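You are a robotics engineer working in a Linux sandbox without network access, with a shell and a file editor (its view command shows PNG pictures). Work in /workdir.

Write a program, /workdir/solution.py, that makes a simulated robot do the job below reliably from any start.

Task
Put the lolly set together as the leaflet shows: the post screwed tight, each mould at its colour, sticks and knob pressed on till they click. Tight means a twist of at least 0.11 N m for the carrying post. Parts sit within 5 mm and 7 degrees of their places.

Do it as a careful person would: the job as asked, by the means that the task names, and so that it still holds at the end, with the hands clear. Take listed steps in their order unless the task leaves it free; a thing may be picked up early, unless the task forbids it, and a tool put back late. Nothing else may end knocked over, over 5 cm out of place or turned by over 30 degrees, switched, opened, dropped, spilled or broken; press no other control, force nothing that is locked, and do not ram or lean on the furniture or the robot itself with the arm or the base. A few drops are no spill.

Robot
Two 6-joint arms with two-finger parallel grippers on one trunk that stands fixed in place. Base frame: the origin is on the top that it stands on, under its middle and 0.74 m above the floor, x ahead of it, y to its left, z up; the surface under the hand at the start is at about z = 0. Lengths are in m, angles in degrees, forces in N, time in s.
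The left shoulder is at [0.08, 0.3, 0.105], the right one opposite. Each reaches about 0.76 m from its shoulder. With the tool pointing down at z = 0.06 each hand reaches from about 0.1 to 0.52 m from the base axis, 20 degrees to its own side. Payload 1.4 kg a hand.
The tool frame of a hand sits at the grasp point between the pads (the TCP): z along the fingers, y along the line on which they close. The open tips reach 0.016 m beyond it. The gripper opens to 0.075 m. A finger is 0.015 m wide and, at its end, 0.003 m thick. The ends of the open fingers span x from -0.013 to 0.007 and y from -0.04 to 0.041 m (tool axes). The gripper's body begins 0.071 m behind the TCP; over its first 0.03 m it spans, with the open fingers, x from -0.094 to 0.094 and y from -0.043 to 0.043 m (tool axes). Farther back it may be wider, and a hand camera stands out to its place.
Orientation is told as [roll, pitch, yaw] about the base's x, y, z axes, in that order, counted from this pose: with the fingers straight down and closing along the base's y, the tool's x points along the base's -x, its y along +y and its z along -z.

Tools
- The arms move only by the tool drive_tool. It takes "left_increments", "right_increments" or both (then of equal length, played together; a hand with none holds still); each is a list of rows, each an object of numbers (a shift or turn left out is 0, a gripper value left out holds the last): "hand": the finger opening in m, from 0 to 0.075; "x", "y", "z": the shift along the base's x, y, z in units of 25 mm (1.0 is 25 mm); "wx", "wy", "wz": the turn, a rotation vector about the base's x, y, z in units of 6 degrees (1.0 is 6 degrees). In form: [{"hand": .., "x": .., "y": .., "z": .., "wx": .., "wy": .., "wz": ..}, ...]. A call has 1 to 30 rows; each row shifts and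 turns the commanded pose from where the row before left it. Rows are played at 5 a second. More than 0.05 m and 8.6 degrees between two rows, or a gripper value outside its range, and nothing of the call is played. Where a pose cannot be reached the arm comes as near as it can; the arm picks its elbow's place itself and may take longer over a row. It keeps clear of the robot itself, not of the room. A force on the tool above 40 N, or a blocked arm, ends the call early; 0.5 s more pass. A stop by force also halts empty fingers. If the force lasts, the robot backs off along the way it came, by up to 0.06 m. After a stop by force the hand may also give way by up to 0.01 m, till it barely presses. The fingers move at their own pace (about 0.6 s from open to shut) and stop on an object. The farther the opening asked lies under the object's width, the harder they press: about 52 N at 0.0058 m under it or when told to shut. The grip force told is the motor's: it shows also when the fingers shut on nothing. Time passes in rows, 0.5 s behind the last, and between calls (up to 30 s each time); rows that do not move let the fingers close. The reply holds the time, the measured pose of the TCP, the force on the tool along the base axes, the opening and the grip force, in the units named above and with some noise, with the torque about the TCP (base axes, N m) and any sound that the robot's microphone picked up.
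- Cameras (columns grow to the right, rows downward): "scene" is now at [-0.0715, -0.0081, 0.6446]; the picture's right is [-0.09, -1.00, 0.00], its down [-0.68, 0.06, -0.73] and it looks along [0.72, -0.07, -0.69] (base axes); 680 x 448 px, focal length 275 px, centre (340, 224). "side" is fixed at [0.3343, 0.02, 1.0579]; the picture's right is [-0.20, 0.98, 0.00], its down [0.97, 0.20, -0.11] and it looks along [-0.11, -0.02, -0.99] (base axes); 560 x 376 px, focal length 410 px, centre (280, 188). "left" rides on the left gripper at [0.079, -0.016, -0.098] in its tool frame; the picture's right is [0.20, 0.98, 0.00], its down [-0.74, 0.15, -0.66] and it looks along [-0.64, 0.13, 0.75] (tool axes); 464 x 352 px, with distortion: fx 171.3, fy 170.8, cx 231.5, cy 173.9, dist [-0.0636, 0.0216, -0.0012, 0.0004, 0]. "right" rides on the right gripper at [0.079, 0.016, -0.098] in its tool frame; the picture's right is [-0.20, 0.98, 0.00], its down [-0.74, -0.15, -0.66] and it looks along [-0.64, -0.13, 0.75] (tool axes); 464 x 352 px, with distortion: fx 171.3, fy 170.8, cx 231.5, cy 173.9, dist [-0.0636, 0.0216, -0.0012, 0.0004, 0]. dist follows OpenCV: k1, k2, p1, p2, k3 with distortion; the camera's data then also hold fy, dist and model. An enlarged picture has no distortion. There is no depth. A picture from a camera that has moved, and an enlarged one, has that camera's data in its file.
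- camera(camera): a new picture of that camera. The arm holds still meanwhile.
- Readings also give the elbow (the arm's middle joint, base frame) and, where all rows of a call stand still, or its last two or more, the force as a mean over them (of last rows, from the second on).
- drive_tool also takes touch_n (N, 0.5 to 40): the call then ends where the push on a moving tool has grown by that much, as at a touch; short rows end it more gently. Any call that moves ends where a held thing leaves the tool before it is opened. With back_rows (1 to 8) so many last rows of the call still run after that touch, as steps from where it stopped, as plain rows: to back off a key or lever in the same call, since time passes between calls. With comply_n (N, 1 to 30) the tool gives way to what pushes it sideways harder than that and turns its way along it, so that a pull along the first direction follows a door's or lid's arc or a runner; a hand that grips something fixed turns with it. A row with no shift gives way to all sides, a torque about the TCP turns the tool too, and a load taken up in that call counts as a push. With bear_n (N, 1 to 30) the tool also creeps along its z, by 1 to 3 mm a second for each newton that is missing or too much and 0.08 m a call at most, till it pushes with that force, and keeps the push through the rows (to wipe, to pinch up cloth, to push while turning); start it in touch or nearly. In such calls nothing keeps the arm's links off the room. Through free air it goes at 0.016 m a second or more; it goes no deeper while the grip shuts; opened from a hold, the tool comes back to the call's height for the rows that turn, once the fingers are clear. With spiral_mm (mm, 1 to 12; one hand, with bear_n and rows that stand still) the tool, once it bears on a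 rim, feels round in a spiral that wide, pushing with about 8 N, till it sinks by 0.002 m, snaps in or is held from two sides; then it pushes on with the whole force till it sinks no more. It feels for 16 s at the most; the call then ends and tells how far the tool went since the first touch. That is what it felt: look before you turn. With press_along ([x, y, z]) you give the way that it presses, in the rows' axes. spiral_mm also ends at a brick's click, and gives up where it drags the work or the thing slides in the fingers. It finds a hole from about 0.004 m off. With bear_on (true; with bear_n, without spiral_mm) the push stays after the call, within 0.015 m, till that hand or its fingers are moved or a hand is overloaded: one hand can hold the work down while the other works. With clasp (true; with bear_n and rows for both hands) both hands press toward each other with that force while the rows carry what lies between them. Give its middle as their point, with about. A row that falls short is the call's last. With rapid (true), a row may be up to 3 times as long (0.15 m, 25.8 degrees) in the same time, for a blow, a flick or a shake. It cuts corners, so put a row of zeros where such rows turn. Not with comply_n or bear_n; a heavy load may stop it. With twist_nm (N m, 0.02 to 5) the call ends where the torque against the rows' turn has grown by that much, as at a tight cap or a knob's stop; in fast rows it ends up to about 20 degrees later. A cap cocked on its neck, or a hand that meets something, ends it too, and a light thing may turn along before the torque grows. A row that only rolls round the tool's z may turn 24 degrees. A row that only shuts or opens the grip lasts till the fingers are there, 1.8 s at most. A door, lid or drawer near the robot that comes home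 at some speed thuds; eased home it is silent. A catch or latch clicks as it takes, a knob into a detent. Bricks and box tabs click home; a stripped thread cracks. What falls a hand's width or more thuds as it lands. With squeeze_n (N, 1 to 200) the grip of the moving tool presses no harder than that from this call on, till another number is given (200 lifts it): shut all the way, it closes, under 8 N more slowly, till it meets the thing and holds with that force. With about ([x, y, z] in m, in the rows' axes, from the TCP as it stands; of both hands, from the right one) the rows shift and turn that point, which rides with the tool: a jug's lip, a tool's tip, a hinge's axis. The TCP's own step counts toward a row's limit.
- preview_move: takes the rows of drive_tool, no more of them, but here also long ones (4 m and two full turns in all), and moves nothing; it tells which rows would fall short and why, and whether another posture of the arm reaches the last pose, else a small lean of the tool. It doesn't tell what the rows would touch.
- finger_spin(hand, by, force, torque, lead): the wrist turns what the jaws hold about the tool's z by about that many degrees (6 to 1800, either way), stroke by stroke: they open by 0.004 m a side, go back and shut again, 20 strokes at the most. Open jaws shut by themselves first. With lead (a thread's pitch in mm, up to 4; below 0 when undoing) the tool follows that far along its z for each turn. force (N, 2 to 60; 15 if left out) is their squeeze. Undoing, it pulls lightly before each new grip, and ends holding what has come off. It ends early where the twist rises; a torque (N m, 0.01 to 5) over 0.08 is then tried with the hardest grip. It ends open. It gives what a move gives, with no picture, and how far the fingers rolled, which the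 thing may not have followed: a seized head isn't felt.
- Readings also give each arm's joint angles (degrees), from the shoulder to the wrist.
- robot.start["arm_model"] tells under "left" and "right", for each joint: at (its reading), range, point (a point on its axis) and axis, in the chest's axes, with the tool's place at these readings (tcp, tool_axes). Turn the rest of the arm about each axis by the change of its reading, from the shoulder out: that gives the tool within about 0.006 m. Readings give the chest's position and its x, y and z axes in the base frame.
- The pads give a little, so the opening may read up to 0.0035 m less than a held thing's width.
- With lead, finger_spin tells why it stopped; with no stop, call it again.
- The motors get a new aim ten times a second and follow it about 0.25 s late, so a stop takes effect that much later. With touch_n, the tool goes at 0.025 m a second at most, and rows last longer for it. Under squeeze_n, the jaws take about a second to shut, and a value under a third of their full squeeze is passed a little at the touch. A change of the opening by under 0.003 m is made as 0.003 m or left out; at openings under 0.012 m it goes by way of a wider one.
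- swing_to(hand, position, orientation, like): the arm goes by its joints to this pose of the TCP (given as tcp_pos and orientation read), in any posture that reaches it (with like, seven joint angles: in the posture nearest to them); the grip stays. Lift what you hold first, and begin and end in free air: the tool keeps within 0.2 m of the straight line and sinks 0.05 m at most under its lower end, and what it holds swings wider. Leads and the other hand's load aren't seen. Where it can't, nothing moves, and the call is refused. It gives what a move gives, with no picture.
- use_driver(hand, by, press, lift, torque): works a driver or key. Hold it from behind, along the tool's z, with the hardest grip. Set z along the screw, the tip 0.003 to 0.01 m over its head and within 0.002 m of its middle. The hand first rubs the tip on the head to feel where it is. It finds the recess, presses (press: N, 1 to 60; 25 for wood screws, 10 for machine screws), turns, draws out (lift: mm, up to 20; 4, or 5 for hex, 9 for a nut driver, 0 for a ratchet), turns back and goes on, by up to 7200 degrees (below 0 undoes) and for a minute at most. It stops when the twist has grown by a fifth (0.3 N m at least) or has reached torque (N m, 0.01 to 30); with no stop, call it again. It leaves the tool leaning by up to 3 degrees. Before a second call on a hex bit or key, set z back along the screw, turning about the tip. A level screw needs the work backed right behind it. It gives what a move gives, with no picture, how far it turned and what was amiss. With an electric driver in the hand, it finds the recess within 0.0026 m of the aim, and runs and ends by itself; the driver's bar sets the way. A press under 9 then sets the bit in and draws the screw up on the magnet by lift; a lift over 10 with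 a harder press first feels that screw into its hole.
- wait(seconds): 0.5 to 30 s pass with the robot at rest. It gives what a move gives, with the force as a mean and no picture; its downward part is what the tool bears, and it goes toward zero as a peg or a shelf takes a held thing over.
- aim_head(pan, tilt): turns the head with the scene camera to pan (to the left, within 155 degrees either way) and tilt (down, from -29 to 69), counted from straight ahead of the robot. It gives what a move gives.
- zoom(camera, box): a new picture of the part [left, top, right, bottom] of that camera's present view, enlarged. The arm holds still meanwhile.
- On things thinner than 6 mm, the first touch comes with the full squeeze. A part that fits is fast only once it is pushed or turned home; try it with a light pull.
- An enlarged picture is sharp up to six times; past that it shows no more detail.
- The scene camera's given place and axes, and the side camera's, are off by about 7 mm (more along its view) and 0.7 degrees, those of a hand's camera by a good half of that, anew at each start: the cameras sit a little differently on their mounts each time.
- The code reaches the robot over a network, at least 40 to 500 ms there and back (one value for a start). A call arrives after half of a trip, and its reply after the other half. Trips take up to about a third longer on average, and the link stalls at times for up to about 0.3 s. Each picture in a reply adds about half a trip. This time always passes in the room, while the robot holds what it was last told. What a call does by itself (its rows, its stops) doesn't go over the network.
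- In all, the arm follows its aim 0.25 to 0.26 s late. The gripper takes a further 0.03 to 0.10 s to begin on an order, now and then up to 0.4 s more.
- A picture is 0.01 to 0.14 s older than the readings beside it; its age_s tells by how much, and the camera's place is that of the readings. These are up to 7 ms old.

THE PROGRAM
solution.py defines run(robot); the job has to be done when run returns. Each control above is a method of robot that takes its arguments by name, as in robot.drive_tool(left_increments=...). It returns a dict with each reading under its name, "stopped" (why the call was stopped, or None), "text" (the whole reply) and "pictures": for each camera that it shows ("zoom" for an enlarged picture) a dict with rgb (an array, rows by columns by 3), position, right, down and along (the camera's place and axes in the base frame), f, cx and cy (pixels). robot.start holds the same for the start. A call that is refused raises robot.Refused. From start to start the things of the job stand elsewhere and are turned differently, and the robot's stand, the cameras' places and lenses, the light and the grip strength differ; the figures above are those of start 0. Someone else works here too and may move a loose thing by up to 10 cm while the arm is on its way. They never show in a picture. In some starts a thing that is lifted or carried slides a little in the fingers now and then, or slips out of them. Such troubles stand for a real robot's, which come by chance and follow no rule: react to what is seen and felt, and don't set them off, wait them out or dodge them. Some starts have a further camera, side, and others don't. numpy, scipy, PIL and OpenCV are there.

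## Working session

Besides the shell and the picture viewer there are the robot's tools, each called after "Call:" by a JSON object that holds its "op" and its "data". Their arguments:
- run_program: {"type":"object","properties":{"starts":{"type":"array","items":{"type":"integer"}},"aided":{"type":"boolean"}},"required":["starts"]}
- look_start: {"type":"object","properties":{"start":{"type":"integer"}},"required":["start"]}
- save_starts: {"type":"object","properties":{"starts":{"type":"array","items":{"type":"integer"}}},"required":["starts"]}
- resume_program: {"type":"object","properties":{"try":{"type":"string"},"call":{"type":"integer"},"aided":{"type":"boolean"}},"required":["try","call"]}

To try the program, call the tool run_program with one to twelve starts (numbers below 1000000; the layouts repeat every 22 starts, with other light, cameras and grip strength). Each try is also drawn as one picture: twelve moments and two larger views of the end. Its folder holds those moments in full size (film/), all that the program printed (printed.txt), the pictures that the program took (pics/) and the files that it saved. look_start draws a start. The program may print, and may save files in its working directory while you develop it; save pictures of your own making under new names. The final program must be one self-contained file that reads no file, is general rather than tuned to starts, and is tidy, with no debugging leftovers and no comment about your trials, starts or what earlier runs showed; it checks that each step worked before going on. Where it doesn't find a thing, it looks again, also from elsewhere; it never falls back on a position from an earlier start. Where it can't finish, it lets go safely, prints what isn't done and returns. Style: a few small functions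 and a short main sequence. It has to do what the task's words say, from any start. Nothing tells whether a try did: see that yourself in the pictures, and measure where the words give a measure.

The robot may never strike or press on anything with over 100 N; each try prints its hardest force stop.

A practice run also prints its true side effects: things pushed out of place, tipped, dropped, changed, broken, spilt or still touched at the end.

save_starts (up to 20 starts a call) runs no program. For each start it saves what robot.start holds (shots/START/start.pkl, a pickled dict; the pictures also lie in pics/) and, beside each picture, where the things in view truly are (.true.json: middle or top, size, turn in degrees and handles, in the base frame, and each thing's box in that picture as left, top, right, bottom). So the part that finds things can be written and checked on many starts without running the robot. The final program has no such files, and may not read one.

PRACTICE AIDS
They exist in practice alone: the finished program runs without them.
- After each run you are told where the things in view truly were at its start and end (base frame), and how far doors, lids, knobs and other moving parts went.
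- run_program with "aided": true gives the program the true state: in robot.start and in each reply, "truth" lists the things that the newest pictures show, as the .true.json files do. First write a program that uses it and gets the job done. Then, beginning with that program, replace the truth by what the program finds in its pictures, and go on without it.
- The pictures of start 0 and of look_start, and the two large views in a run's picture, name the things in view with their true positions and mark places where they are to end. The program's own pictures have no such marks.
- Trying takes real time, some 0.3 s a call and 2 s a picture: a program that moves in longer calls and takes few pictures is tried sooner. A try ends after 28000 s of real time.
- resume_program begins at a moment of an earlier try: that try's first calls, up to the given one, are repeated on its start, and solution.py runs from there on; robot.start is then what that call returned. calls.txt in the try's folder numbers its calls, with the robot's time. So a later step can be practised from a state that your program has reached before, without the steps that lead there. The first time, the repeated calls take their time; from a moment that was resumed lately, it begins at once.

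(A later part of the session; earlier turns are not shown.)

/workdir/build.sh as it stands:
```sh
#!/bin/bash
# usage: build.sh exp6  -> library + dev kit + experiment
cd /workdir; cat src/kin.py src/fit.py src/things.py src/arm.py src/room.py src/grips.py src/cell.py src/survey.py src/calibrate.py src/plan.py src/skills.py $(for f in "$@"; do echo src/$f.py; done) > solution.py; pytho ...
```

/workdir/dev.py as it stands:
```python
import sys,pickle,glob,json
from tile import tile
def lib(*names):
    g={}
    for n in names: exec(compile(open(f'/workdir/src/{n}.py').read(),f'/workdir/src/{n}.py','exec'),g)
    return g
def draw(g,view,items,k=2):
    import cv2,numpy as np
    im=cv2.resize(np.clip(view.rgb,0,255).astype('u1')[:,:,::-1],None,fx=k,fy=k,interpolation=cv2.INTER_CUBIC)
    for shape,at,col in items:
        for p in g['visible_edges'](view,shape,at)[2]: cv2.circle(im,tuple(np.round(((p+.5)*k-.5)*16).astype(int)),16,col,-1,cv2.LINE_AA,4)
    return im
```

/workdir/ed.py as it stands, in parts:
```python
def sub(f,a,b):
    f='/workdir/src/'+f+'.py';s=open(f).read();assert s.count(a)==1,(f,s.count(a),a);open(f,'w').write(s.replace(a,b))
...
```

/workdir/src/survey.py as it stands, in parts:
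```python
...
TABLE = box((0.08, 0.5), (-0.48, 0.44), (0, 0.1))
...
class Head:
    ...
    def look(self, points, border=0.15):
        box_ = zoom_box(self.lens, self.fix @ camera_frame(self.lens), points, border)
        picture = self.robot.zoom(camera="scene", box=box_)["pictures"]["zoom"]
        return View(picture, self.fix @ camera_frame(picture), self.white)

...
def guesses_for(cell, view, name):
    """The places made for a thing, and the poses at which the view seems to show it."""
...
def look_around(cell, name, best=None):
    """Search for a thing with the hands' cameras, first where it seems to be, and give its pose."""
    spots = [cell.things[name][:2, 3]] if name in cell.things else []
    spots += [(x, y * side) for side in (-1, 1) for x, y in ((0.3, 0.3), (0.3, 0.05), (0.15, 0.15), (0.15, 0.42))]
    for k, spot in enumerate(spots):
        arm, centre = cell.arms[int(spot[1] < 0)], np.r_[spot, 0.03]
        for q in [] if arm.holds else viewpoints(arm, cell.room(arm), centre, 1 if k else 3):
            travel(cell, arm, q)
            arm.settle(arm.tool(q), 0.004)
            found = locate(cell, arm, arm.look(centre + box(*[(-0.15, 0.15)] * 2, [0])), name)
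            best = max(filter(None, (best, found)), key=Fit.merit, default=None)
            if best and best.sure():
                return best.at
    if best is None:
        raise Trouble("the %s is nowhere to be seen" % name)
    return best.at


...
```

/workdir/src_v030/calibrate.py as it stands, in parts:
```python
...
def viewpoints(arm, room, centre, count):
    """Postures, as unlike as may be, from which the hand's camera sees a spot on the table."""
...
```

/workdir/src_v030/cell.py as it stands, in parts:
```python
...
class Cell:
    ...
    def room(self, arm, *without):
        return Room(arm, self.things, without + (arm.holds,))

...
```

```bash
cd /workdir && cat src/calibrate.py src/plan.py
```

```text
# ---------------------------------------------------------------- measuring the arms' errors on the stand


def aimed(eye, target, roll, above):
    """A camera frame at the eye that shows the target so many degrees above its middle."""
    ahead = unit(target - eye)
    right = unit(np.cross(ahead, UP))
    return pose(eye, np.c_[right, np.cross(ahead, right), ahead]) @ turn("z", roll) @ turn("x", -above)


def viewpoints(arm, room, centre, count):
    """Postures, as unlike as may be, from which the hand's camera sees a spot on the table."""
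    random, found = np.random.default_rng(1), []
    home = np.degrees(np.arctan2(*(arm.base[:3, 3] - centre)[1::-1]))
    hand = hand_points(arm.side, 0.075)
    for _ in range(6000):
        around, above, far, roll, aside = random.uniform((-90, 20, 0.2, 120, -30), (90, 75, 0.38, 240, 30))
        eye = centre + apply(turn("z", home + around) @ turn("y", -above), (far, 0, 0))
        q = arm.solve(aimed(eye, centre, roll, 22) @ turn("y", aside) @ inv(arm.mount), 8)
        if q is not None and arm.tool(q)[2, 3] > 0.18 and room.clearance(q, hand, 0.06) >= 0.06:
            found.append(q)
            if len(found) == 6 * count:
                break
    if not found:
        return []
    chosen = [min(found, key=lambda q: np.abs(q[4:]).sum())]
    while len(chosen) < count:
        chosen.append(max(found, key=lambda q: np.linalg.norm((chosen - q) * (1.5, 1.5, 1.5, 1, 1, 0.6), axis=1).min()))
    tour = [chosen.pop(0)]
    while chosen:
        tour.append(chosen.pop(int(np.argmin(np.abs(chosen - tour[-1]).max(1)))))
    return tour


def sight_stand(view, stand, wide):
    """The stand's fit in a view whose camera may be well off."""
    best = None
    for nod, roll in [(0, 0)] + [(n, r) for n in (-5, 0, 5, 10, -10) for r in (0, -5, 5)] * wide:
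        askew = view.frame @ shift(y=0.1, z=-0.1) @ turn("x", nod) @ turn("z", roll) @ shift(y=-0.1, z=0.1) @ inv(view.frame)
        found = fit([view], STAND, "white", askew @ stand, (40, 40, 40, 6, 6, 6), search=0.04 if wide else 0.015, reach=0.012)
        if best is None or found.count > best.count:
            best = found
        if best.share > 0.85:
            break
    return best


def adjust(arm, sights, stand):
    """Set the arm's errors so that all its sights of the stand agree with where that is."""
    top = shift(z=DECK / 1000)

    def misses(errors):
        arm.set_errors(errors)
        rows = [(errors - ERRORS) / ERROR_SPREAD]
        for q, seen in sights:
            miss = step_between(stand @ top, arm.eye(q) @ seen @ top)
            miss = np.r_[miss[:3] * 1000, np.degrees(miss[3:]) * 5] / 0.6
            rows.append(miss / (1 + miss @ miss / 30) ** 0.25)
        return np.concatenate(rows)

    arm.set_errors(least_squares(misses, arm.errors).x)


def calibrate(cell, arm):
    """Measure an arm's errors from views of the stand, which has to stay where it is meanwhile."""
    sights, stand = [], cell.things["stand"]
    room, hand = cell.room(arm), hand_points(arm.side, 0.075)
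    arm.set_errors(ERRORS)
    for posture in viewpoints(arm, room, apply(stand, STAND.centre), 12):
        room.travel(posture, hand, 0.05)
        arm.settle(arm.tool(posture), 0.01)
        picture, q = arm.snap(apply(stand, STAND.corners), 0.1 if len(sights) > 1 else 0.6)
        if not sights:
            arm.white = white_of(picture["rgb"])
        view = View(picture, arm.eye(q), arm.white)
        found = sight_stand(view, stand, len(sights) < 2)
        if found.share > 0.6 and found.count > 150:
            sights.append((q, inv(view.frame) @ found.at))
            adjust(arm, sights, stand)
    room.travel(arm.park, hand, 0.05)
    if len(sights) < 7 or not still_there(cell, cell.head.look(apply(stand, STAND.corners)), "stand"):
        arm.set_errors(ERRORS)
        raise Trouble("the %s hand's camera did not find the stand where it was" % arm.side)
    arm.calibrated = True

# ---------------------------------------------------------------- choosing grips and places


@functools.lru_cache(maxsize=None)
def both_openings(side, width):
    return thinned(np.vstack([hand_points(side, width), hand_points(side, width + PLAY)]), 0.002)


def rate(room, tool, width, lift, push=0, spare=1):
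    """What it costs to come down on a pose, work the fingers, push and go up again; None if it cannot be done.

    With spare, room is kept for things to turn out a little differently."""
    arm, postures, gap = room.arm, [], 0.012
    hand = both_openings(arm.side, round(width, 4))
    for height in (0, lift, lift / 4, lift / 2):
        postures.append(arm.solve(raised(tool, height), 2 + 4 * spare))
        if postures[-1] is None:
            return None
    if push and margin(postures[0] + push * arm.levers(postures[0]) * GIVE) < 1 + 2 * spare:
        return None
    for q in postures:
        gap = room.clearance(q, hand, gap)
        if gap < 0.001 + 0.0025 * spare:
            return None
    cramp = 0.025 - min(elbow_room(q, hand[::3]) for q in postures[:2])
    if cramp > 0.03 - 0.005 * spare:
        return None
    stretch = max(0, 60 - min(q[2] for q in postures))
    return ((0.012 - gap) * 150 + max(0, 15 - min(map(margin, postures))) / 12 + (postures[0][4] / 60) ** 2
            + (stretch / 18) ** 2 + (max(0, cramp) / 0.012) ** 2)


def best_hold(room, kind, grip, at, skew=None, **manner):
    """Cost and pose, in the part's frame, of the best way to use a grip on a part at a pose; None if there is none.

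    A part that lies loose may be met askew: it turns to the fingers as they close."""
    found, at = [], raised(at, max(0, -apply(at, kind.shape.corners)[:, 2].min()))
    for hold in grip.tools:
        tool = at @ hold
        if skew is not None:
            tool = stepped(tool @ shift(z=0.008), np.r_[0, 0, 0, np.radians(skew)]) @ shift(z=-0.008)
        cost = rate(room, tool, grip.width, kind.lift_at(at), **manner) if abs(tool[2, 1]) < 0.5 else None
        if cost is not None and (skew is None or kind.shape.distance(
                apply(inv(at) @ tool, hand_points("left", grip.width + PLAY))).min() > 0.001):
            found.append((cost + (0 if skew is None else np.linalg.norm(skew) / 30), inv(at) @ tool))
    return min(found, key=lambda item: item[0], default=None)


def pressing(kind, grip):
    """The push that a grip is to give at the seat: none if it is too flat for that."""
    return kind.push if most_push(grip.tools[0]) >= max(kind.push, 16) else 0


Option = collections.namedtuple("Option", "cost arm grip hold")


def options(cell, name, at, things, seat=False, spare=1):
    """All ways to hold a part at a pose, the cheapest first."""
    kind, found = kind_of(name), []
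    turned = [UP * turn_ for turn_ in (-8, 8, -16, 16, -24, 24)]
    leaning = [UP * turn_ + at[:3, 0] * lean for turn_ in range(-24, 25, 8) for lean in (-28, -20, -12, 12, 20, 28)]
    for skews in [[None], turned, leaning] if tilt_of(at) > 30 else [[None]]:
        for arm in cell.arms:
            room = Room(arm, things, [name])
            for grip, skew in itertools.product(kind.grips, skews):
                best = best_hold(room, kind, grip, at, skew, push=pressing(kind, grip) * seat, spare=spare)
                if best:
                    found.append(Option(grip.cost + best[0] + cell.whim() + cell.wariness(at @ best[1]), arm, grip, best[1]))
        if any(option.cost < 9 for option in found):
            break
    return sorted(found, key=lambda option: option.cost)


def fastening_options(cell, name, things):
    kind = kind_of(name)
    return [option for option in options(cell, name, seat_of(name, things), things, seat=True)
            if pressing(kind, option.grip) == kind.push]


def best_match(choices, name, at, things, seat=False, spare=1):
    """The cheapest of the ways to hold a part that also serves at another pose, with the cost of both; or None."""
    kind, best = kind_of(name), None
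    rooms = {arm: Room(arm, things, [name]) for arm in {option.arm for option in choices}}
    for option in choices:
        if best and option.cost >= best.cost:
            break
        there = best_hold(rooms[option.arm], kind, option.grip, at, push=pressing(kind, option.grip) * seat, spare=spare)
        if there and (not best or option.cost + there[0] < best.cost):
            best = option._replace(cost=option.cost + there[0])
    return best


def to_seat(cell, name, choices, things):
    """The same for the part's seat, where a flat grip calls for a second one to fasten it."""
    best = best_match(choices, name, seat_of(name, things), things, seat=True)
    if best and pressing(kind_of(name), best.grip) < kind_of(name).push:
        return next((best._replace(cost=best.cost + second.cost) for second in fastening_options(cell, name, things)), None)
    return best


def free_spots(cell, name, things):
    """Spots on the table that have room for a part, the handiest first."""
    room = Room(cell.arms[0], things, [name])
    spots = sorted(itertools.product(np.arange(0.14, 0.44, 0.04), np.arange(-0.28, 0.29, 0.04)),
                   key=lambda spot: np.hypot(spot[0] - 0.24, (abs(spot[1]) - 0.06) / 2))
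    patch = np.vstack([ring(radius, 0.012) for radius in (0.02, 0.045, 0.07)])
    return [spot for spot in spots if room.gap(patch + (*spot, 0), 0.013) >= 0.013]


def centred_on(spot, shape, at):
    return shift(*(spot - apply(at, shape.centre)[:2])) @ at


def waystations(cell, name, things):
    """New poses at which a part can be set down on its way: free slots of its rack and free spots on the table."""
    kind = kind_of(name)
    lying = [centred_on(spot, kind.shape, yaw @ rest) for spot in free_spots(cell, name, things)[:10]
             for rest in kind.rests[:1 + (kind.shape is MOULD)]
             for yaw in YAWS[:None if tilt_of(rest) else len(YAWS) // kind.copies:2]]
    return [at for at in (lying + cell.slots(name) if kind.shape is MOULD else cell.slots(name) + lying)
            if not any(alike(at, been, 0.01) for been in cell.stops[name][-3:])]


Detour = collections.namedtuple("Detour", "cost at option")


def detours(cell, name, choices, things, **manner):
    """The waystations that one of the ways to hold a part serves, and from which it can go on to its seat."""
    onward = options(cell, name, seat_of(name, things), things, seat=True)
    for at in waystations(cell, name, things) if onward else []:
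        option = best_match(choices, name, at, things, **manner)
        then = option and best_match(onward, name, at, things)
        if then:
            yield Detour(option.cost + then.cost + cell.whim(), at, option)


def best_detour(cell, name, choices, **manner):
    """The cheapest of the first few of these, or else a new waystation at which there are many ways to hold the part."""
    found = list(itertools.islice(detours(cell, name, choices, cell.things, **manner), 6))
    if not found:
        served = [(at, best_match(choices, name, at, cell.things, **manner)) for at in waystations(cell, name, cell.things)]
        served = [(at, option) for at, option in served if option]
        found = [Detour(cell.whim() - np.log1p(len(options(cell, name, at, cell.things))), at, option)
                 for at, option in served[::len(served) // 8 + 1]]
    if not found:
        raise Trouble("there is no way to take the %s anywhere" % name)
    return min(found, key=lambda detour: detour.cost)

# ---------------------------------------------------------------- where to carry the stand

CARRY_LIFT = 0.016


class Floor:
    """The poses, on a grid about its present one, that the stand can be carried to just above the table."""

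    def __init__(self, cell):
        stand = cell.things["stand"]
        axes = [np.r_[np.arange(now, low, -0.01)[:0:-1], np.arange(now, max(high, now + 0.001), 0.01)]
                for now, low, high in ((stand[0, 3], 0.13, 0.42), (stand[1, 3], -0.2, 0.2))]
        self.nodes = np.stack(np.meshgrid(*axes, yaw_of(stand) + np.arange(0, 360, 7.5), indexing="ij"), -1)
        index = np.arange(self.nodes.size // 3).reshape(self.nodes.shape[:3])
        self.nodes = self.nodes.reshape(-1, 3)
        self.gaps, start = self.measure(cell), self.nearest(stand)
        toll = np.where(self.gaps < min(0.004, self.gaps[start]), np.inf, 1 + 30 * np.clip(1 - self.gaps / 0.025, 0, 1) ** 3)
        links = []
        for step in itertools.product((0, 1, -1), repeat=3):
            ends = np.roll(np.pad(index, ((1, 1), (1, 1), (0, 0)), constant_values=-1), step, (0, 1, 2))[1:-1, 1:-1]
            a, b = index[ends >= 0], ends[ends >= 0]
            links.append(np.c_[np.linalg.norm(step) * (toll[a] + toll[b] - 1 + 1e-9) if any(step) else toll[a], a, b])
        links = np.vstack(links)
        links = links[np.isfinite(links[:, 0])]
        graph = coo_matrix((links[:, 0], links[:, 1:].T.astype(int)), (index.size, index.size))
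        self.costs, self.before = dijkstra(graph, indices=start, return_predecessors=True)

    def measure(self, cell):
        """The gap between the stand and all else at each pose."""
        bodies = [(SHAPES[name], at) for name, at in cell.things.items() if name not in ["stand"] + cell.seated]
        bodies += [(POLE, np.eye(4)), (LEAFLET, np.eye(4))] + [(FOOT, arm.foot) for arm in cell.arms]
        free = np.ones((600, 600), np.uint8)
        for shape, at in bodies:
            for piece in shape.pieces:
                cv2.fillConvexPoly(free, cv2.convexHull(np.round(apply(at, piece)[:, :2] * 500 + (150, 300)).astype(np.int32)), 0)
        room = cv2.distanceTransform(free, cv2.DIST_L2, cv2.DIST_MASK_PRECISE) / 500
        corners = oblong(0.22, 0.14, 0)
        outline = np.vstack([corners] + [along(a, b, 0.01) for a, b in zip(corners, np.roll(corners, 1, 0))]) @ (1, 1j, 0)
        points = (self.nodes[:, :2] @ (1, 1j))[:, None] + np.exp(1j * np.radians(self.nodes[:, 2:])) * outline
        return room[np.round(points.imag * 500 + 300).astype(int), np.round(points.real * 500 + 150).astype(int)].min(1)

    def pose(self, node):
        return shift(*self.nodes[node, :2]) @ turn("z", self.nodes[node, 2])

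    def distances(self, at):
        return np.hypot(np.linalg.norm(self.nodes[:, :2] - at[:2, 3], axis=1), wrap(self.nodes[:, 2] - yaw_of(at)) / 750)

    def nearest(self, at):
        return int(np.argmin(self.distances(at)))

    def path(self, goal):
        nodes = [int(np.argmin(self.distances(goal) + np.where(np.isfinite(self.costs), 0, 9)))]
        while self.before[nodes[0]] >= 0:
            nodes.insert(0, self.before[nodes[0]])
        return [self.pose(node) for node in nodes]

    def stations(self, arm, side, count):
        """Poses, not too alike, at which a long side of the stand faces the arm at a handy distance."""
        to_arm = (arm.base[:2, 3] - self.nodes[:, :2]) @ (1, 1j)
        askew = wrap(np.degrees(np.angle(to_arm)) - self.nodes[:, 2] - 90 * side)
        scores = ((askew / 40) ** 2 + ((np.abs(to_arm) - 0.39) / 0.08) ** 2 + self.costs / 200
                  + np.clip(1 - self.gaps / 0.025, 0, 1))
        while count and np.isfinite(scores.min()):
            at = self.pose(np.argmin(scores))
            scores[self.distances(at) < 0.035] = np.inf
            count -= 1
            yield at


def stays_clear(option, at, stand):
    """Whether the hand that holds a part at a pose keeps out of the stand and all that it may carry."""
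    points = apply(inv(stand) @ at @ option.hold, both_openings(option.arm.side, option.grip.width))
    return not (np.abs(points) < (0.115, 0.075, 0.14)).all(1).any()


def part_cost(cell, name, choices, things, bound):
    """What it costs to bring a part to its seat, if need be by a waystation, as far as that is less than the bound."""
    best = to_seat(cell, name, choices, things)
    if best:
        return best.cost
    seconds = fastening_options(cell, name, things) if choices and bound > 9 else []
    cost = min((option.cost + (9 if option.arm is choices[0].arm else 17) for option in seconds), default=50)
    if cost < min(50, bound) and tilt_of(things[name]) > 30 and not next(detours(cell, name, choices, things), None):
        return cost + 25
    return cost


def step_cost(cell, picks, stand, bound):
    """What it costs to put the parts on if the stand is at a pose, as far as that is less than the bound."""
    things, total = cell.with_stand_at(stand), 0.0
    for name, choices in picks.items():
        choices = [option for option in choices if stays_clear(option, things[name], stand)]
        total += part_cost(cell, name, choices, things, bound - total)
        things[name] = seat_of(name, things)
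        if total >= bound:
            break
    return total


def best_station(cell, names):
    """Where the stand is best for putting on these parts of one row; None if that is where it is."""
    things = {name: at for name, at in cell.things.items() if name not in ["stand"] + cell.seated}
    picks = {name: options(cell, name, things.pop(name), things) for name in names}
    best, bound = None, step_cost(cell, picks, cell.things["stand"], np.inf) - 3
    if bound > 1.5 * len(names):
        floor, side = Floor(cell), np.sign(seat_on_stand(names[0])[1, 3])
        arms = sorted(cell.arms, key=lambda arm: sum(np.linalg.norm((cell.things[name] - arm.base)[:2, 3]) for name in names))
        for at in itertools.chain(floor.stations(arms[0], side, 10), floor.stations(arms[1], side, 3)):
            cost = step_cost(cell, picks, at, bound)
            if cost < bound:
                best, bound = at, cost - 0.3
    return best


def longest_stroke(cell, path):
    """The way to hold the knob in which an arm can carry the stand farthest along a path, and the poses up to there."""
    knob, best = seat_on_stand("knob"), (0, 0, None)
    for arm in cell.arms:
        room = cell.room(arm, "knob")
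        for grip in [grip for grip in KINDS["knob"].grips if grip.cost < 0.7]:
            for hold in grip.tools:
                count, least = 0, 20
                for at in path:
                    postures = [arm.solve(raised(at @ knob @ hold, height), 7) for height in (0, KINDS["knob"].lift)]
                    if any(q is None for q in postures):
                        break
                    count, least = count + 1, min(least, *map(margin, postures))
                merit = (count - round(2 * cell.whim()), least / 10 - grip.cost)
                if merit > best[:2] and rate(room, path[0] @ knob @ hold, grip.width, KINDS["knob"].lift) is not None:
                    best = merit + (Option(0, arm, grip, hold), path[:count])
    if best[0] < 2:
        raise Trouble("no arm can carry the stand on")
    return best[2:]
```

```bash
cd /workdir && cat src/skills.py src/main.py
```

```text
# ---------------------------------------------------------------- handling the parts


def glimpse(cell, arm, name, slack, search=0.008):
    """Look with a hand's camera where a thing exactly is, and note that. False if it should show and does not."""
    at, shape = cell.things[name], SHAPES[name]
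    view, pivot = arm.look(apply(at, shape.corners), 0.25 if name in SEATS else 0.03), pose(apply(at, shape.centre))
    guesses = (pivot @ turn("z", yaw) @ inv(pivot) @ at for yaw in (0, -7, 7, -14, 14) if abs(yaw) <= 3 * slack[5])
    found = first_good(fit_thing(cell, view, name, guess, slack, search, trust=0.3) for guess in guesses)
    if found.fair():
        cell.place(name, found.at)
    return found.fair() or found.hidden()


def sight(cell, arm, name, slack, search=0.008):
    if not glimpse(cell, arm, name, slack, search):
        cell.doubt(name)
        raise Trouble("the %s is not where it was" % name)


def sight_held(cell, arm):
    """Look how the part lies in the fingers, where it may have slid or swung. False if that cannot be made out."""
    name, tool = arm.holds, arm.tool()
    view = arm.look(apply(tool @ arm.held, SHAPES[name].corners), 0.25)
    guesses = ((tool @ turn("y", lean) @ arm.held @ shift(z=-drop), search)
               for drop, search in ((0, 0.004), (0, 0.012), (0.014, 0.008)) for lean in (0, -10, 10, -22, 22, -40, 40))
    found = first_good(fit_thing(cell, view, name, at, (3, 0.5, 3, 0.7, 4, 0.7), search, tool, 0.3) for at, search in guesses)
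    if found.fair():
        arm.held = inv(tool) @ found.at
    return found.fair() or found.hidden()


def hover(cell, arm, tool):
    travel(cell, arm, arm.need(tool))
    arm.settle(tool, 0.003)


def hover_with(cell, arm, at):
    """Bring the held part above a pose, and see that it is still in its place in the fingers."""
    hover(cell, arm, raised(at, kind_of(arm.holds).lift_at(at)) @ inv(arm.held))
    if not sight_held(cell, arm):
        raise Trouble("the %s has shifted in the fingers" % arm.holds)


def take(cell, name, option):
    """Come down on a part and close the fingers on it."""
    arm, grip, lift = option.arm, option.grip, cell.lift_of(name)

    def tool(height):
        return raised(cell.things[name] @ option.hold, height)

    cell.misses.append(tool(0))
    arm.grip(min(arm.width(), grip.width + PLAY))
    hover(cell, arm, tool(lift))
    arm.grip(grip.width + PLAY)
    sight(cell, arm, name, (5, 5, 1.5, 1.5, 1.5, 6), 0.012)
    arm.slide(tool(lift), shake=1)
    arm.slide(tool(0), shake=0.8)
    glimpse(cell, arm, name, (1.5, 1.5, 1, 0.5, 0.5, 2), 0.004)
    arm.settle(tool(0), 0.0015)
    arm.clicked = False
    arm.grip(0)
    if not grip.least < arm.width() < grip.width + 0.003:
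        raise Trouble("the fingers missed the %s" % name)
    cell.misses.pop()
    arm.holds, arm.span = name, round(arm.width() + 0.001, 3)
    arm.held = inv(min(grip.tools, key=lambda hold: np.abs(hold - option.hold).sum()))


def lift_out(cell, arm):
    """Lift the part that the fingers have closed on; one that lies is first drawn clear of what stands close by."""
    tool, lift = arm.tool(arm.aim), cell.lift_of(arm.holds)
    if tilt_of(cell.things[arm.holds]) > 30:
        room, load = cell.room(arm), carried(arm)

        def freedom(step):
            postures = [arm.solve(pose(step) @ raised(tool, height)) for height in (0.01, lift / 2, lift)]
            return -1 if any(q is None for q in postures) else min(room.clearance(q, load, 0.005) for q in postures)

        tool = pose(max(np.vstack([np.zeros(3), ring(0.005, 0, 8), ring(0.01, 0, 8)]), key=freedom)) @ tool
        arm.slide(raised(tool, 0.005), pace=0.003, shake=0.5)
    arm.slide(raised(tool, lift), shake=0.7, push=0)
    arm.settle(raised(tool, lift), 0.004)


def let_go(cell, arm):
    """Open the fingers, rise off the part and look at it."""
    arm.play([arm.joints()] * 3, push=0)
    name, tool = arm.holds, arm.tool()
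    cell.things[name], arm.holds = tool @ arm.held, None
    arm.grip(arm.span + PLAY)
    above = raised(tool, cell.lift_of(name))
    arm.slide(above, shake=0.5)
    arm.settle(above, 0.004)
    sight(cell, arm, name, (3, 3, 2, 3, 3, 4))


def held_option(arm):
    """The grip in which an arm holds its part, as it has turned out."""
    return Option(0, arm, Grip(inv(arm.held), kind_of(arm.holds).copies, arm.span, 0), inv(arm.held))


def turn_for(cell, arm, at, push=0):
    """Choose which way round the held part goes to a pose. False if the arm cannot bring it there."""
    best = best_hold(cell.room(arm), kind_of(arm.holds), held_option(arm).grip, at, push=push, spare=0)
    if best:
        arm.held = inv(best[1])
    return bool(best)


def sink(arm, tool, push):
    """Let the tool down toward a pose in short steps, for as long as it follows."""
    before = np.inf
    while before - arm.above(tool) > 0.002 and not arm.clicked:
        before = arm.above(tool)
        arm.slide(raised(tool, max(before - 0.007, 0)), pace=0.002, shake=0.7, push=push)


def check_held(cell, arm):
    """See that the part has not slid in the fingers since the last look."""
    before, shape = arm.held, SHAPES[arm.holds]
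    if not sight_held(cell, arm) or np.abs(apply(before, shape.corners) - apply(arm.held, shape.corners)).max() > 0.004:
        raise Trouble("the %s has slid in the fingers" % arm.holds)


def hops_about(arm, at):
    """Small level shifts, none at first, to try for a hole with."""
    outward = turn("z", np.degrees(np.arctan2(*(at - arm.base)[1::-1, 3])))
    return [pose(hop) for hop in apply(outward, np.vstack([np.zeros(3), ring(0.002, 0, 6)[[0, 3, 1, 4, 2, 5]], ring(0.004, 0, 2)]))]


def lower(cell, arm, at, entry, loose):
    """Lower the held part from straight above to a pose, and try a little beside wherever it stops on a rim.

    Gives the tool's pose for the part to be all the way down."""
    arm.slide(raised(at, kind_of(arm.holds).lift_at(at)) @ inv(arm.held), shake=1)
    for count, hop in enumerate(hops_about(arm, at)):
        tool = hop @ at @ inv(arm.held)
        arm.slide(raised(tool, entry + 0.007), shake=1)
        arm.settle(raised(tool, entry + 0.007), 0.0008)
        if count:
            check_held(cell, arm)
        sink(arm, tool, 0)
        sink(arm, tool, 2.5)
        if arm.above(tool) < loose or arm.clicked:
            return tool
        arm.slide(raised(arm.tool(), 0.004), push=0)
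    raise Trouble("the %s does not come down where it should" % arm.holds)


def set_down(cell, arm):
    """Put the held part down at a waystation, to be taken in another grip."""
    kind = kind_of(arm.holds)
    at = best_detour(cell, arm.holds, [held_option(arm)], spare=0).at
    turn_for(cell, arm, at)
    hover_with(cell, arm, at)
    cell.stops[arm.holds].append(at)
    in_rack = tilt_of(at) < 30 and at[2, 3] > 0.002
    if in_rack:
        rack = cell.things[kind.rack]
        sight(cell, arm, kind.rack, (3, 3, 1, 0.2, 0.2, 1.5), 0.005)
        at = cell.things[kind.rack] @ inv(rack) @ at
    lower(cell, arm, at, kind.entry if in_rack else 0.005, 0.008)
    let_go(cell, arm)


def lay_aside(cell, arm):
    """Let a part whose place in the fingers is unknown down on the table by feel, to be found anew."""
    room, name = cell.room(arm), arm.holds
    tools = [shift(*spot, 0.022) @ turn("z", np.degrees(np.arctan2(*(spot - arm.base[:2, 3])[::-1]))) @ turn("y", -30) @ DOWN
             for spot in free_spots(cell, name, cell.things)]
    tool = next((tool for tool in tools if rate(room, tool, arm.span, 0.1) is not None), None)
    if tool is None:
        raise Trouble("there is no room to lay the %s aside" % name)
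    hover(cell, arm, raised(tool, 0.1))
    sink(arm, tool, 0)
    cell.things[name], arm.holds = arm.tool() @ arm.held, None
    cell.doubt(name)
    arm.grip(arm.span + 2 * PLAY)
    arm.slide(raised(tool, 0.1), shake=0.5)


def press_home(arm, tool):
    """Push straight down toward a pose, harder wherever it goes no deeper, till the held part clicks.

    Near the end it may stand on the rim, so there it is eased before each push, and set over the middle or a little beside."""
    force, most, aim, hops = 8, most_push(tool), tool, itertools.cycle(hops_about(arm, tool))
    while not arm.clicked and force < most + 4:
        before = arm.above(tool)
        if before < -0.012:
            raise Trouble("the %s has gone past its seat" % arm.holds)
        if 0.002 < before < 0.01:
            aim = next(hops) @ tool
            arm.slide(raised(aim, before + 0.002), shake=1, push=0)
        if not arm.clicked:
            arm.press(raised(aim, before), min(force, most))
        force += 4 * (before - arm.above(tool) < 0.003)
    return arm.clicked


def insert(cell, arm):
    """Bring the held part over its seat, aim by eye, lower it in and, if the grip allows, press it home."""
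    name, kind = arm.holds, kind_of(arm.holds)
    host = SEATS[name][0]
    hover_with(cell, arm, seat_of(name, cell.things))
    sight(cell, arm, host, {"stand": (4, 4, 1, 0.2, 0.2, 2), "post": (2, 2, 0.2, 0.2, 0.2, 4)}.get(host, (2, 2, 0.3, 1, 1, 2)))
    tool = lower(cell, arm, seat_of(name, cell.things), kind.entry, max(kind.loose, kind.entry / 2))
    cell.note_seated(name, not kind.push or name != "post" and press_home(arm, tool))
    let_go(cell, arm)
    if not cell.at_seat(name):
        raise Trouble("the %s has not stayed in its seat" % name)
    cell.note_seated(name, name != "post" and arm.clicked)


def stroke_range(cell, arm, turned):
    """From and to which angles the hand can turn about the post; they lie a whole number of its flats apart."""
    def reach(sign):
        angles = itertools.takewhile(lambda a: rate(cell.room(arm), turned(a), arm.span, 0, KINDS["post"].push) is not None,
                                     range(15 * sign, 76 * sign, 15 * sign))
        return ([0] + list(angles))[-1]

    high, low = reach(1), reach(-1)
    length = min((high - low) // 45 * 45, 90)
    if not length:
        raise Trouble("there is no room to turn the post")
    end = 15 * ((high + low - length) // 30)
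    return end + length, end


def screw_tight(cell, arm):
    """Turn the post clockwise, stroke by stroke, till the twist is well above what is asked."""
    axis, tool, angle, twists = pose(cell.things["post"][:3, 3]), arm.tool(arm.aim), 0, [0]

    def turned(degrees):
        return axis @ turn("z", degrees) @ inv(axis) @ tool

    start, end = stroke_range(cell, arm, turned)
    for _ in range(1800 // (start - end)):
        arm.slide(turned(angle), shake=0.6, push=KINDS["post"].push)
        while angle > end:
            angle = max(end, angle - (22.5 if twists[-1] < 0.14 else 4))
            arm.follow([turned(angle + 1), turned(angle)], pace=0.012)
            twists.append(arm.reply[arm.side + "_moment"][2])
            if min(twists[-2:]) > 0.28 or min(twists[-6:]) > 0.2:
                return True
        arm.play([arm.aim] * 3, push=0)
        tool = raised(tool, min(0, arm.tool()[2, 3] - tool[2, 3]) / 2)
        arm.grip(arm.span + PLAY)
        arm.follow([turned(a) for a in range(end + 15, start + 1, 15)], pace=0.02)
        angle = start
        arm.settle(turned(angle), 0.0025)
        arm.grip(0)
        if abs(arm.width() - arm.span) > 0.004:
            raise Trouble("the fingers missed the post")
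    return False


def fasten(cell, name):
    """Take hold of a part that stands loose in its seat, and screw or press it home."""
    option, seat = next(iter(fastening_options(cell, name, cell.things)), None), seat_of(name, cell.things)
    if option is None:
        raise Trouble("no hand can get at the %s to fasten it" % name)
    arm, yaw = option.arm, yaw_of(inv(seat) @ cell.things[name])
    cell.things[name] = cell.things[name] @ turn("z", wrap(yaw, 360 / kind_of(name).copies) - yaw)
    take(cell, name, option)
    cell.note_seated(name, screw_tight(cell, arm) if name == "post" else press_home(arm, seat @ option.hold))
    let_go(cell, arm)
    if name != "post":
        cell.tries[name] += 1
        down = cell.tries[name] > 2 and (inv(seat) @ cell.things[name])[2, 3] < 0.0015
        cell.note_seated(name, arm.clicked or down)
        if down and not arm.clicked:
            print("The %s is all the way down under the full push, though no click was heard." % name)
    sight(cell, arm, "stand", (6, 6, 1, 0.2, 0.2, 6), 0.015)


def carry_along(cell, arm, handle, poses):
    """Lift the stand, take it through the poses and set it down. False if it does not come down to the table."""
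    try:
        arm.slide(raised(poses[0] @ handle, CARRY_LIFT), pace=0.002, shake=0.6, push=-2.5)
        arm.follow([raised(at @ handle, CARRY_LIFT) for at in poses[1:]], pace=0.008, shake=0.5)
    finally:
        cell.place("stand", flat(arm.tool(arm.aim) @ inv(handle)))
        arm.slide(cell.things["stand"] @ handle, pace=0.003, shake=0.5, push=0)
    return arm.above(cell.things["stand"] @ handle) < 0.005


def carry_stand(cell, goal):
    """Carry the stand by its knob to a pose, just above the table, in as many strokes as it takes."""
    for _ in range(6):
        cell.place("stand", cell.things["stand"])
        path = Floor(cell).path(goal)
        if len(path) < 3:
            return
        option, poses = longest_stroke(cell, path)
        arm = option.arm
        take(cell, "knob", option)
        handle = inv(poses[0]) @ arm.tool(arm.aim)
        if not carry_along(cell, arm, handle, poses):
            carry_along(cell, arm, handle, poses[::-1])
            raise Trouble("something is in the stand's way")
        let_go(cell, arm)
        sight(cell, arm, "stand", (6, 6, 1, 0.2, 0.2, 5), 0.015)

# ---------------------------------------------------------------- the job


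def rise(cell):
    """Bring the hands up from their start and out of the scene camera's view."""
    for arm in cell.arms:
        arm.slide(pose(arm.tool()[:3, 3] + (-0.02, 0, 0.08)) @ turn("y", -25) @ DOWN, pace=0.012)
        arm.swing(arm.need(shift(0.3, arm.base[1, 3], 0.28) @ turn("y", -35) @ DOWN))
        arm.swing(arm.park)


def free_hand(cell, arm):
    """After a mishap: keep a loose part that is still well held, let go of anything else, and rise clear."""
    if np.abs(arm.aim - arm.park).max() <= 3 and not arm.holds:
        return
    arm.play([arm.joints()] * 3, push=0)
    name = arm.holds
    if name:
        cell.things[name] = arm.tool() @ arm.held
        if arm.clicked or cell.at_seat(name):
            cell.note_seated(name, arm.clicked)
        if name in cell.seated or abs(arm.width() - arm.span) > 0.005:
            arm.holds = None
            cell.doubt(name)
    if not arm.holds:
        arm.grip(max(arm.width(), arm.span) + PLAY * (arm.reply[arm.side + "_grasp_force"] > 3))
    tool = arm.tool()
    for height in (0.075, 0.05, 0.025):
        if all(arm.solve(raised(tool, height * k), 0) is not None for k in (0.5, 1)):
            return arm.slide(raised(tool, height), shake=0.5)


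def get_bearings(cell):
    """Find all things anew, measure the arms if that is still to do, and see which parts are in their seats."""
    for arm in cell.arms:
        free_hand(cell, arm)
    survey(cell)
    for arm in cell.arms:
        if not arm.calibrated:
            calibrate(cell, arm)
    if not any(arm.holds for arm in cell.arms):
        for name, found in list(cell.doubts.items()):
            cell.things[name] = look_around(cell, name, found)
            del cell.doubts[name]
    cell.seated = [name for name in ORDER if not cell.holder(name) and cell.at_seat(name)]
    cell.fast = {name for name in cell.seated if name in cell.fast or not kind_of(name).push}


def fetch(cell, name):
    """Bring the stand to where this step's parts go on best, and pick the part up."""
    step = next(step for step in STEPS if name in step)
    goal = best_station(cell, [other for other in step if other not in cell.seated]) if "knob" in cell.fast else None
    if goal is not None:
        carry_stand(cell, goal)
    choices = (not cell.stops[name] and options(cell, name, cell.things[name], cell.things)
               or options(cell, name, cell.things[name], cell.things, spare=0))
    option = to_seat(cell, name, choices, cell.things) or best_detour(cell, name, choices).option
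    take(cell, name, option)
    lift_out(cell, option.arm)


def deliver(cell, arm):
    name, kind = arm.holds, kind_of(arm.holds)
    if not follow_stand(cell):
        raise Trouble("the stand has moved")
    if turn_for(cell, arm, seat_of(name, cell.things), pressing(kind, held_option(arm).grip)):
        insert(cell, arm)
    else:
        set_down(cell, arm)


def put_on(cell, name):
    """Get a part fast in its seat, from wherever it is."""
    for _ in range(12):
        if name in cell.fast:
            return
        holder = next((arm for arm in cell.arms if arm.holds), None)
        if holder and not sight_held(cell, holder):
            lay_aside(cell, holder)
        elif holder:
            deliver(cell, holder) if holder.holds == name else set_down(cell, holder)
        elif cell.doubts:
            raise Trouble("the %s has still to be found" % next(iter(cell.doubts)))
        elif name in cell.seated:
            fasten(cell, name)
        else:
            fetch(cell, name)
    raise Trouble("the %s does not get home" % name)


def assemble(cell):
    """Work through the leaflet, looking at everything anew at the start, after each mishap and at the end."""
    for _ in range(20):
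        try:
            get_bearings(cell)
            if cell.fast == set(ORDER):
                return
            for name in ORDER:
                put_on(cell, name)
        except (Trouble, cell.robot.Refused, ValueError, cv2.error) as trouble:
            print("Looking again, because", trouble)
            cell.mishaps += 1


def stand_down(cell):
    """Put down what is still held and bring the hands clear."""
    for arm in cell.arms:
        try:
            free_hand(cell, arm)
            if arm.holds:
                lay_aside(cell, arm)
            park(cell, arm)
        except Trouble as trouble:
            print("The %s arm stays where it is, because %s" % (arm.side, trouble))


def run(robot):
    cell = Cell(robot)
    rise(cell)
    cell.head = Head(robot)
    assemble(cell)
    stand_down(cell)
    missing = [name for name in ORDER if name not in cell.fast]
    print("Not done: " + ", ".join(missing) if missing else "The lolly set is put together.")
```

```bash
cd /workdir && cat src/devkit.py src/expkit.py mock.py ed.py lg.sh
```

```text
# ---- dev only
import pickle,time,builtins,os
np.set_printoptions(precision=2,suppress=True,linewidth=220)
_LOG=open('log.txt','w');_T={'t':0,'n':0,'pics':0}
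def log(*a): _LOG.write('%6.1f #%d '%(_T['t'],_T['n'])+' '.join(str(x) for x in a)+'\n');_LOG.flush()
def P(t): return '(%.1f %.1f %.1f y%.1f t%.1f)'%(*t[:3,3]*1000,yaw_of(t),tilt_of(t))
def D(a,b): d=step_between(a,b);return '[%.1f %.1f %.1f | %.1f %.1f %.1f]'%(*d[:3]*1000,*np.degrees(d[3:]))
TRUTH={}
def true_name(n): return {'lolly stand':'stand','carrying post':'post','ball knob':'knob','tall drainer':'tall rack','low drainer':'low rack'}.get(n,n.replace(' lolly',''))
def true_pose(t):
    n=true_name(t['name']);c=pose(t['centre'])@turn('z',t['yaw'])
    if 'stick' in n: return c@turn('x',t['tilt'] if t['tilt']>45 else 0)@shift(z=.0085)
    if n=='knob': return c@shift(z=-.0225)
    return c@shift(z=-t['size'][2]/2)
def note_truth(r):
    for t in r.get('truth') or []:
        if true_name(t['name']) in SHAPES: TRUTH[true_name(t['name'])]=true_pose(t);TRUTH['raw '+true_name(t['name'])]=t
class Spy:
    def __init__(s,robot): s.robot,s.start,s.Refused=robot,robot.start,robot.Refused;note_truth(robot.start)
    def __getattr__(s,k):
        def call(**kw):
            r=getattr(s.robot,k)(**kw);_T['n']+=1;_T['t']=r.get('time',_T['t']);note_truth(r)
            extra={a:b for a,b in r.items() if not a.startswith(('left_','right_','chest','head','left joints','right joints','taken','stop')) and 'times;' not in a and a not in('text','time','pictures','truth','stopped')}
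            if k!='preview_move' and (r.get('stopped') or extra): log('  REPLY',k,r.get('stopped'),extra)
            return r
        return call
def overlay(view,items,k=1):
    im=np.ascontiguousarray(np.clip(view.rgb,0,255).astype('u1')[:,:,::-1])
    if k>1: im=cv2.resize(im,None,fx=k,fy=k,interpolation=cv2.INTER_CUBIC)
    for shape,at,col in items:
        for p in visible_edges(view,shape,at)[2]: cv2.circle(im,tuple(np.round(((p+.5)*k-.5)*16).astype(int)),10,col,-1,cv2.LINE_AA,4)
    return im
def save(tag,im):
    _T['pics']+=1;cv2.imwrite('d%03d_%s.jpg'%(_T['pics'],tag.replace(' ','_')),im,[1,88]);return _T['pics']
def tool_at(p,yaw=0,tilt=0): return pose(p)@turn('z',yaw)@turn('y',-tilt)@DOWN
def st(a): r=a.reply;return 'F%s M%s dq%s w%.1f'%(np.array(r.get(a.side+'_mean force',r[a.side+'_wrist_force'])),np.array(r[a.side+'_moment']),inverse(a.base,a.order)-a.joints(),a.width()*1000)
def raw(n): t=TRUTH['raw '+n];return t['centre'],t['yaw'],t['tilt']
import traceback
_fit_thing=fit_thing;LAST=[]
def fit_thing(cell,view,name,at,slack,search=0.008,pivot=None,trust=0.0):
    f=_fit_thing(cell,view,name,at,slack,search,pivot,trust);LAST.append((view,name,at,slack,search,pivot,f,list(view.blockers)));return f
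def report(tag,rec,keep=False):
    view,name,at,slack,search,pivot,f,bl=rec;view.blockers=bl;shape=SHAPES[name];c=pose(shape.centre);tr=TRUTH.get(name)
    n=save(tag+' '+name,overlay(view,[(shape,at,(255,0,0)),(shape,f.at,(0,0,255))],2 if view.size[0]<500 else 1))
    log('fit',tag,name,'pic',n,'share %.2f n %d/%d'%(f.share,f.count,f.shown),'moved',D(at@c,f.at@c),'vs truth',D(tr@c,f.at@c) if tr is not None else '')
    if keep or f.share<.7: pickle.dump(dict(rgb=view.rgb.astype('f2'),f=view.f,middle=view.middle,frame=view.frame,tag=name,guess=at,at=f.at,truth=tr,slack=slack,pivot=pivot,search=search,
        blockers=[([k for k,v in globals().items() if v is b[0]][0],)+b[1:] for b in bl]),open('v%03d.pkl'%n,'wb'))
_first_good=first_good
def first_good(fits):
    LAST.clear();f=_first_good(fits);report('hand%d'%len(LAST),next(r for r in LAST if r[6] is f));return f
_still=still_there
def still_there(cell,view,name):
    ok=_still(cell,view,name);f=LAST[-1][6]
    if not ok or f.share<.65: report('still=%s'%ok,LAST[-1])
    return ok
_locate=locate
def locate(cell,camera,wide,name):
    LAST.clear();t=time.time();f=_locate(cell,camera,wide,name)
    if f is None: log('LOCATE failed',name,len(LAST),P(TRUTH[name]) if name in TRUTH else '');save('lost '+name,overlay(wide,[]))
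    else: report('locate%s %.1fs'%(''if f.sure() else '?',time.time()-t),next(r for r in LAST if r[6] is f))
    return f
def show(x):
    if isinstance(x,Option): return '%s tilt%.0f w%.0f cost%.1f'%(x.arm.side,tilt_of(x.hold@DOWN),x.grip.width*1000,x.cost)
    if isinstance(x,Arm): return x.side+':'+str(x.holds)
    if isinstance(x,np.ndarray) and x.shape==(4,4): return P(x)
    if isinstance(x,(Cell,dict)): return ''
    if isinstance(x,(list,tuple)): return '['+' '.join(show(v) for v in x[:3])+']'
    if isinstance(x,float): return '%.4f'%x
    return str(x)[:40]
def traced(fn):
    def g(*a,**k):
        log('>',fn.__name__.upper(),*[show(x) for x in a]);t=time.time()
        try: r=fn(*a,**k)
        except Trouble as e:
            if not hasattr(e,'seen'): e.seen=1;log('TROUBLE in',fn.__name__,e)
            raise
        if r is not None: log('<',fn.__name__,show(r),'%.1fs'%(time.time()-t))
        return r
    return g
for _n in 'take let_go lower sink set_down press_home insert screw_tight stroke_range fasten carry_stand free_hand get_bearings fetch deliver best_station best_detour look_around calibrate longest_stroke lay_aside carry_along lift_out'.split(): globals()[_n]=traced(globals()[_n])
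_follow=Arm.follow
def follow(s,tools,**k):
    _follow(s,tools,**k);log('  slid',s.side[0],'z%.0f'%(tools[-1][2,3]*1000),D(tools[-1],s.tool()),st(s),'push %.0f'%s.push)
Arm.follow=follow
_route=Room.route
def route(s,*a):
    t=time.time();w=_route(s,*a);log('  route',s.arm.side[0],len(w),'%.1fs'%(time.time()-t),w[-1].round());return w
Room.route=route
_gb=get_bearings;LIMIT=[6];SURVEY_ONLY=False
def get_bearings(cell):
    LIMIT[0]-=1
    if LIMIT[0]<0: raise KeyboardInterrupt
    if SURVEY_ONLY: survey(cell);raise KeyboardInterrupt
    _gb(cell);log('seated',len(cell.seated),'fast',len(cell.fast),'errors',*[a.errors for a in cell.arms if LIMIT[0]==5])
_run=run
def run(robot):
    t=time.time()
    try: _run(Spy(robot))
    except KeyboardInterrupt: print('too many troubles')
    except Exception: log(traceback.format_exc());print('CRASH',traceback.format_exc()[-300:])
    log('END real %.0fs'%(time.time()-t))
"""Kinematic stand-in for the robot: exercises planning and skills offline (no pictures)."""
from dev import *
from lay import truth,load
import numpy as np,cv2,time,sys,types,copy,traceback
g=lib('kin','fit','things','arm','room','grips','cell','survey','calibrate','plan','skills','main');globals().update(g)
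src=open('src/devkit.py').read();exec(src[src.index('def true_name'):src.index('def note_truth')])
def P(t): return '(%.0f %.0f y%.0f t%.0f)'%(*t[:2,3]*1000,yaw_of(t),tilt_of(t))
EDGE=[-.414,-.438,-.438,-.442,-.444,-.498,-.458,-.442,-.448,-.438,-.432,-.496,-.444,-.488,-.442,-.44,-.456,-.436,-.448,-.42,-.45,-.42]
def things_of(s):
    T=_things_of(s)
    if s%22==11: T["red stick"]=true_pose(dict(name="red lolly stick",centre=[.15,-.42,.02],yaw=-111,tilt=108))
    return T
def _things_of(s):
    T={}
    for k in (s,s+22):
        try: T.update({true_name(n):true_pose(t) for n,t in truth(k).items() if true_name(n) in SHAPES})
        except FileNotFoundError: pass
    if 'low rack' not in T:
        L=[n for n in T if 'mould' in n and T[n][2,3]>.003];T['low rack']=rack_guesses({n:T[n] for n in L},'low rack')[0]
    T['counter']=shift(y=EDGE[s%22])
    return T
class Fake:
    Refused=KeyError
    def __init__(s,st): s.start=load(st);s.r={k:v for k,v in s.start.items() if k!='pictures'};s.t=0;s.want=0;s.turned=0;s.n=0
    def drive_tool(s,**kw):
        side=list(kw)[0].split('_')[0];rows=kw[side+'_increments'];arm=next(a for a in s.cell.arms if a.side==side);s.t+=.2*len(rows)+.8;s.n+=1
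        assert 0<len(rows)<=30
        r=dict(s.r,stopped=None,text='',**{side+'_wrist_force':[0,0,0]});t=forward(arm.base,arm.aim);r[side+'_tcp_pos']=t[:3,3];r[side+'_orientation']=Rotation.from_matrix(t[:3,:3]@DOWN[:3,:3].T).as_euler('xyz',degrees=True)
        if 'hand' in rows[0]: r[side+'_width']=rows[0]['hand'] or s.want
        if arm.holds=='post' and arm.push>5: s.turned-=sum(x.get('wz',0) for x in rows)*6
        r[side+'_moment']=[0,0,.05+.3*(s.turned>1050)];s.r=dict(r)
        if arm.push==7 and most_push(arm.tool())>=kind_of(arm.holds).push: r['heard']='snap'
        return r
def sim(s):
    robot=Fake(s);out=[];t0=time.time();T=things_of(s)
    def survey(cell):
        robot.cell=cell
        for a in cell.arms: g['park'](cell,a);a.calibrated=True
        if not cell.things: cell.things=dict(T)
        cell.doubts={}
    def Cell2(r): c=Cell(r);robot.cell=c;return c
    def take2(cell,name,o):
        robot.want=o.grip.width;out.append('%s:%s%.0f'%(name[0]+name.split()[-1][0],o.arm.side[0],tilt_of(o.hold@DOWN)));take(cell,name,o)
    def carry2(cell,goal): out.append('|'+P(goal));carry_stand(cell,goal)
    def down2(cell,arm): n=arm.holds;set_down(cell,arm);out.append('via'+P(cell.things[n]))
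    def note(*a):
        tb=sys.exc_info()[2];out.append('\n   '+' '.join(map(str,a))+(' @'+'>'.join('%s:%d'%(f.name,f.lineno) for f in traceback.extract_tb(tb)[1:] if 'src' in f.filename) if tb else ''))
        if sum('Looking' in o for o in out)>3: raise RuntimeError
    head=types.SimpleNamespace(look=lambda *a:None)
    g.update(survey=survey,Cell=Cell2,take=take2,carry_stand=carry2,set_down=down2,Head=lambda r:head,sight=lambda *a:None,glimpse=lambda *a:True,sight_held=lambda *a:True,still_there=lambda *a:True,follow_stand=lambda *a:True,print=note,
             ORDER=[n for n in ORDER if n in T],STEPS=[[n for n in st if n in T] for st in STEPS])
    try: g['run'](robot)
    except Exception: out.append(traceback.format_exc()[-300:])
    print(s,'cpu %.0fs sim %.0fs calls %d'%(time.time()-t0,robot.t,robot.n),' '.join(out),flush=True)
if __name__=='__main__':
    for s in map(int,sys.argv[1:]): sim(s)
def sub(f,a,b):
    f='/workdir/src/'+f+'.py';s=open(f).read();assert s.count(a)==1,(f,s.count(a),a);open(f,'w').write(s.replace(a,b))
def cut(f,a,z,b):
    """replace from marker a up to (not including) marker z"""
    f='/workdir/src/'+f+'.py';s=open(f).read();i=s.index(a);j=s.index(z,i) if z else len(s);open(f,'w').write(s[:i]+b+s[j:])
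#!/bin/bash
# lg.sh run_start nth-trouble before after
f=runs/$1/log.txt; n=$(grep -n "TROUBLE" $f | sed -n "${2}p" | cut -d: -f1); sed -n "$((n-$3)),$((n+$4))p" $f | sed 's/  */ /g; s/\[ /[/g' | cut -c1-${5:-190}
```

```bash
cd /workdir && python - <<'E'
from ed import *
sub('survey','''    spots = [cell.things[name][:2, 3]] if name in cell.things else []
''','''    likely = [cell.things[name]] if name in cell.things else guesses_for(cell, cell.head.look(TABLE, 0), name)[1][:1]
    spots = [at[:2, 3] for at in likely]
''')
sub('survey','''        for q in [] if arm.holds else viewpoints(arm, cell.room(arm), centre, 1 if k else 3):''','''        for q in [] if arm.holds else viewpoints(arm, cell.room(arm), centre, 3 if k < len(likely) else 1):''')
E
./build.sh main devkit expkit && (timeout 250 python mock.py 0 & timeout 250 python mock.py 11; wait); ls runs | tail -20
```

```text
11 cpu 59s sim 1891s calls 678 pp:r20 pp:r20 kk:r25 ym:l30 om:l45 rm:l20 |(378 -55 y103 t0) kk:r35 ys:l50 os:r45 rs:r71 via(184 -47 y30 t108) rs:r75 rs:r20 |(248 -35 y-175 t0) kk:r40 pm:l0 bm:l50 gm:l20 |(348 -55 y-62 t0) kk:l40 ps:r20 bs:l75 bs:r45 gs:r25 
   The lolly set is put together.
0 cpu 67s sim 2015s calls 725 pp:r35 pp:l25 kk:r35 |(220 -30 y32 t0) kk:l40 kk:l30 ym:l45 om:l50 rm:l20 |(230 50 y152 t0) kk:r35 kk:l30 ys:r100 via(148 -120 y90 t108) ys:r70 ys:r20 os:r55 rs:r20 |(270 -30 y-148 t0) kk:l40 pm:l35 bm:l50 gm:l35 |(330 -20 y-43 t0) kk:l40 ps:r20 bs:l75 bs:r45 gs:r20 
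   The lolly set is put together.
028_start69
028_start71
028_start77
028_start91
029_start221
029_start222
029_start223
029_start224
029_start227
029_start228
029_start229
029_start230
029_start231
029_start232
029_start236
029_start238
030_start232
031_start232
032_start232
033_start232
```

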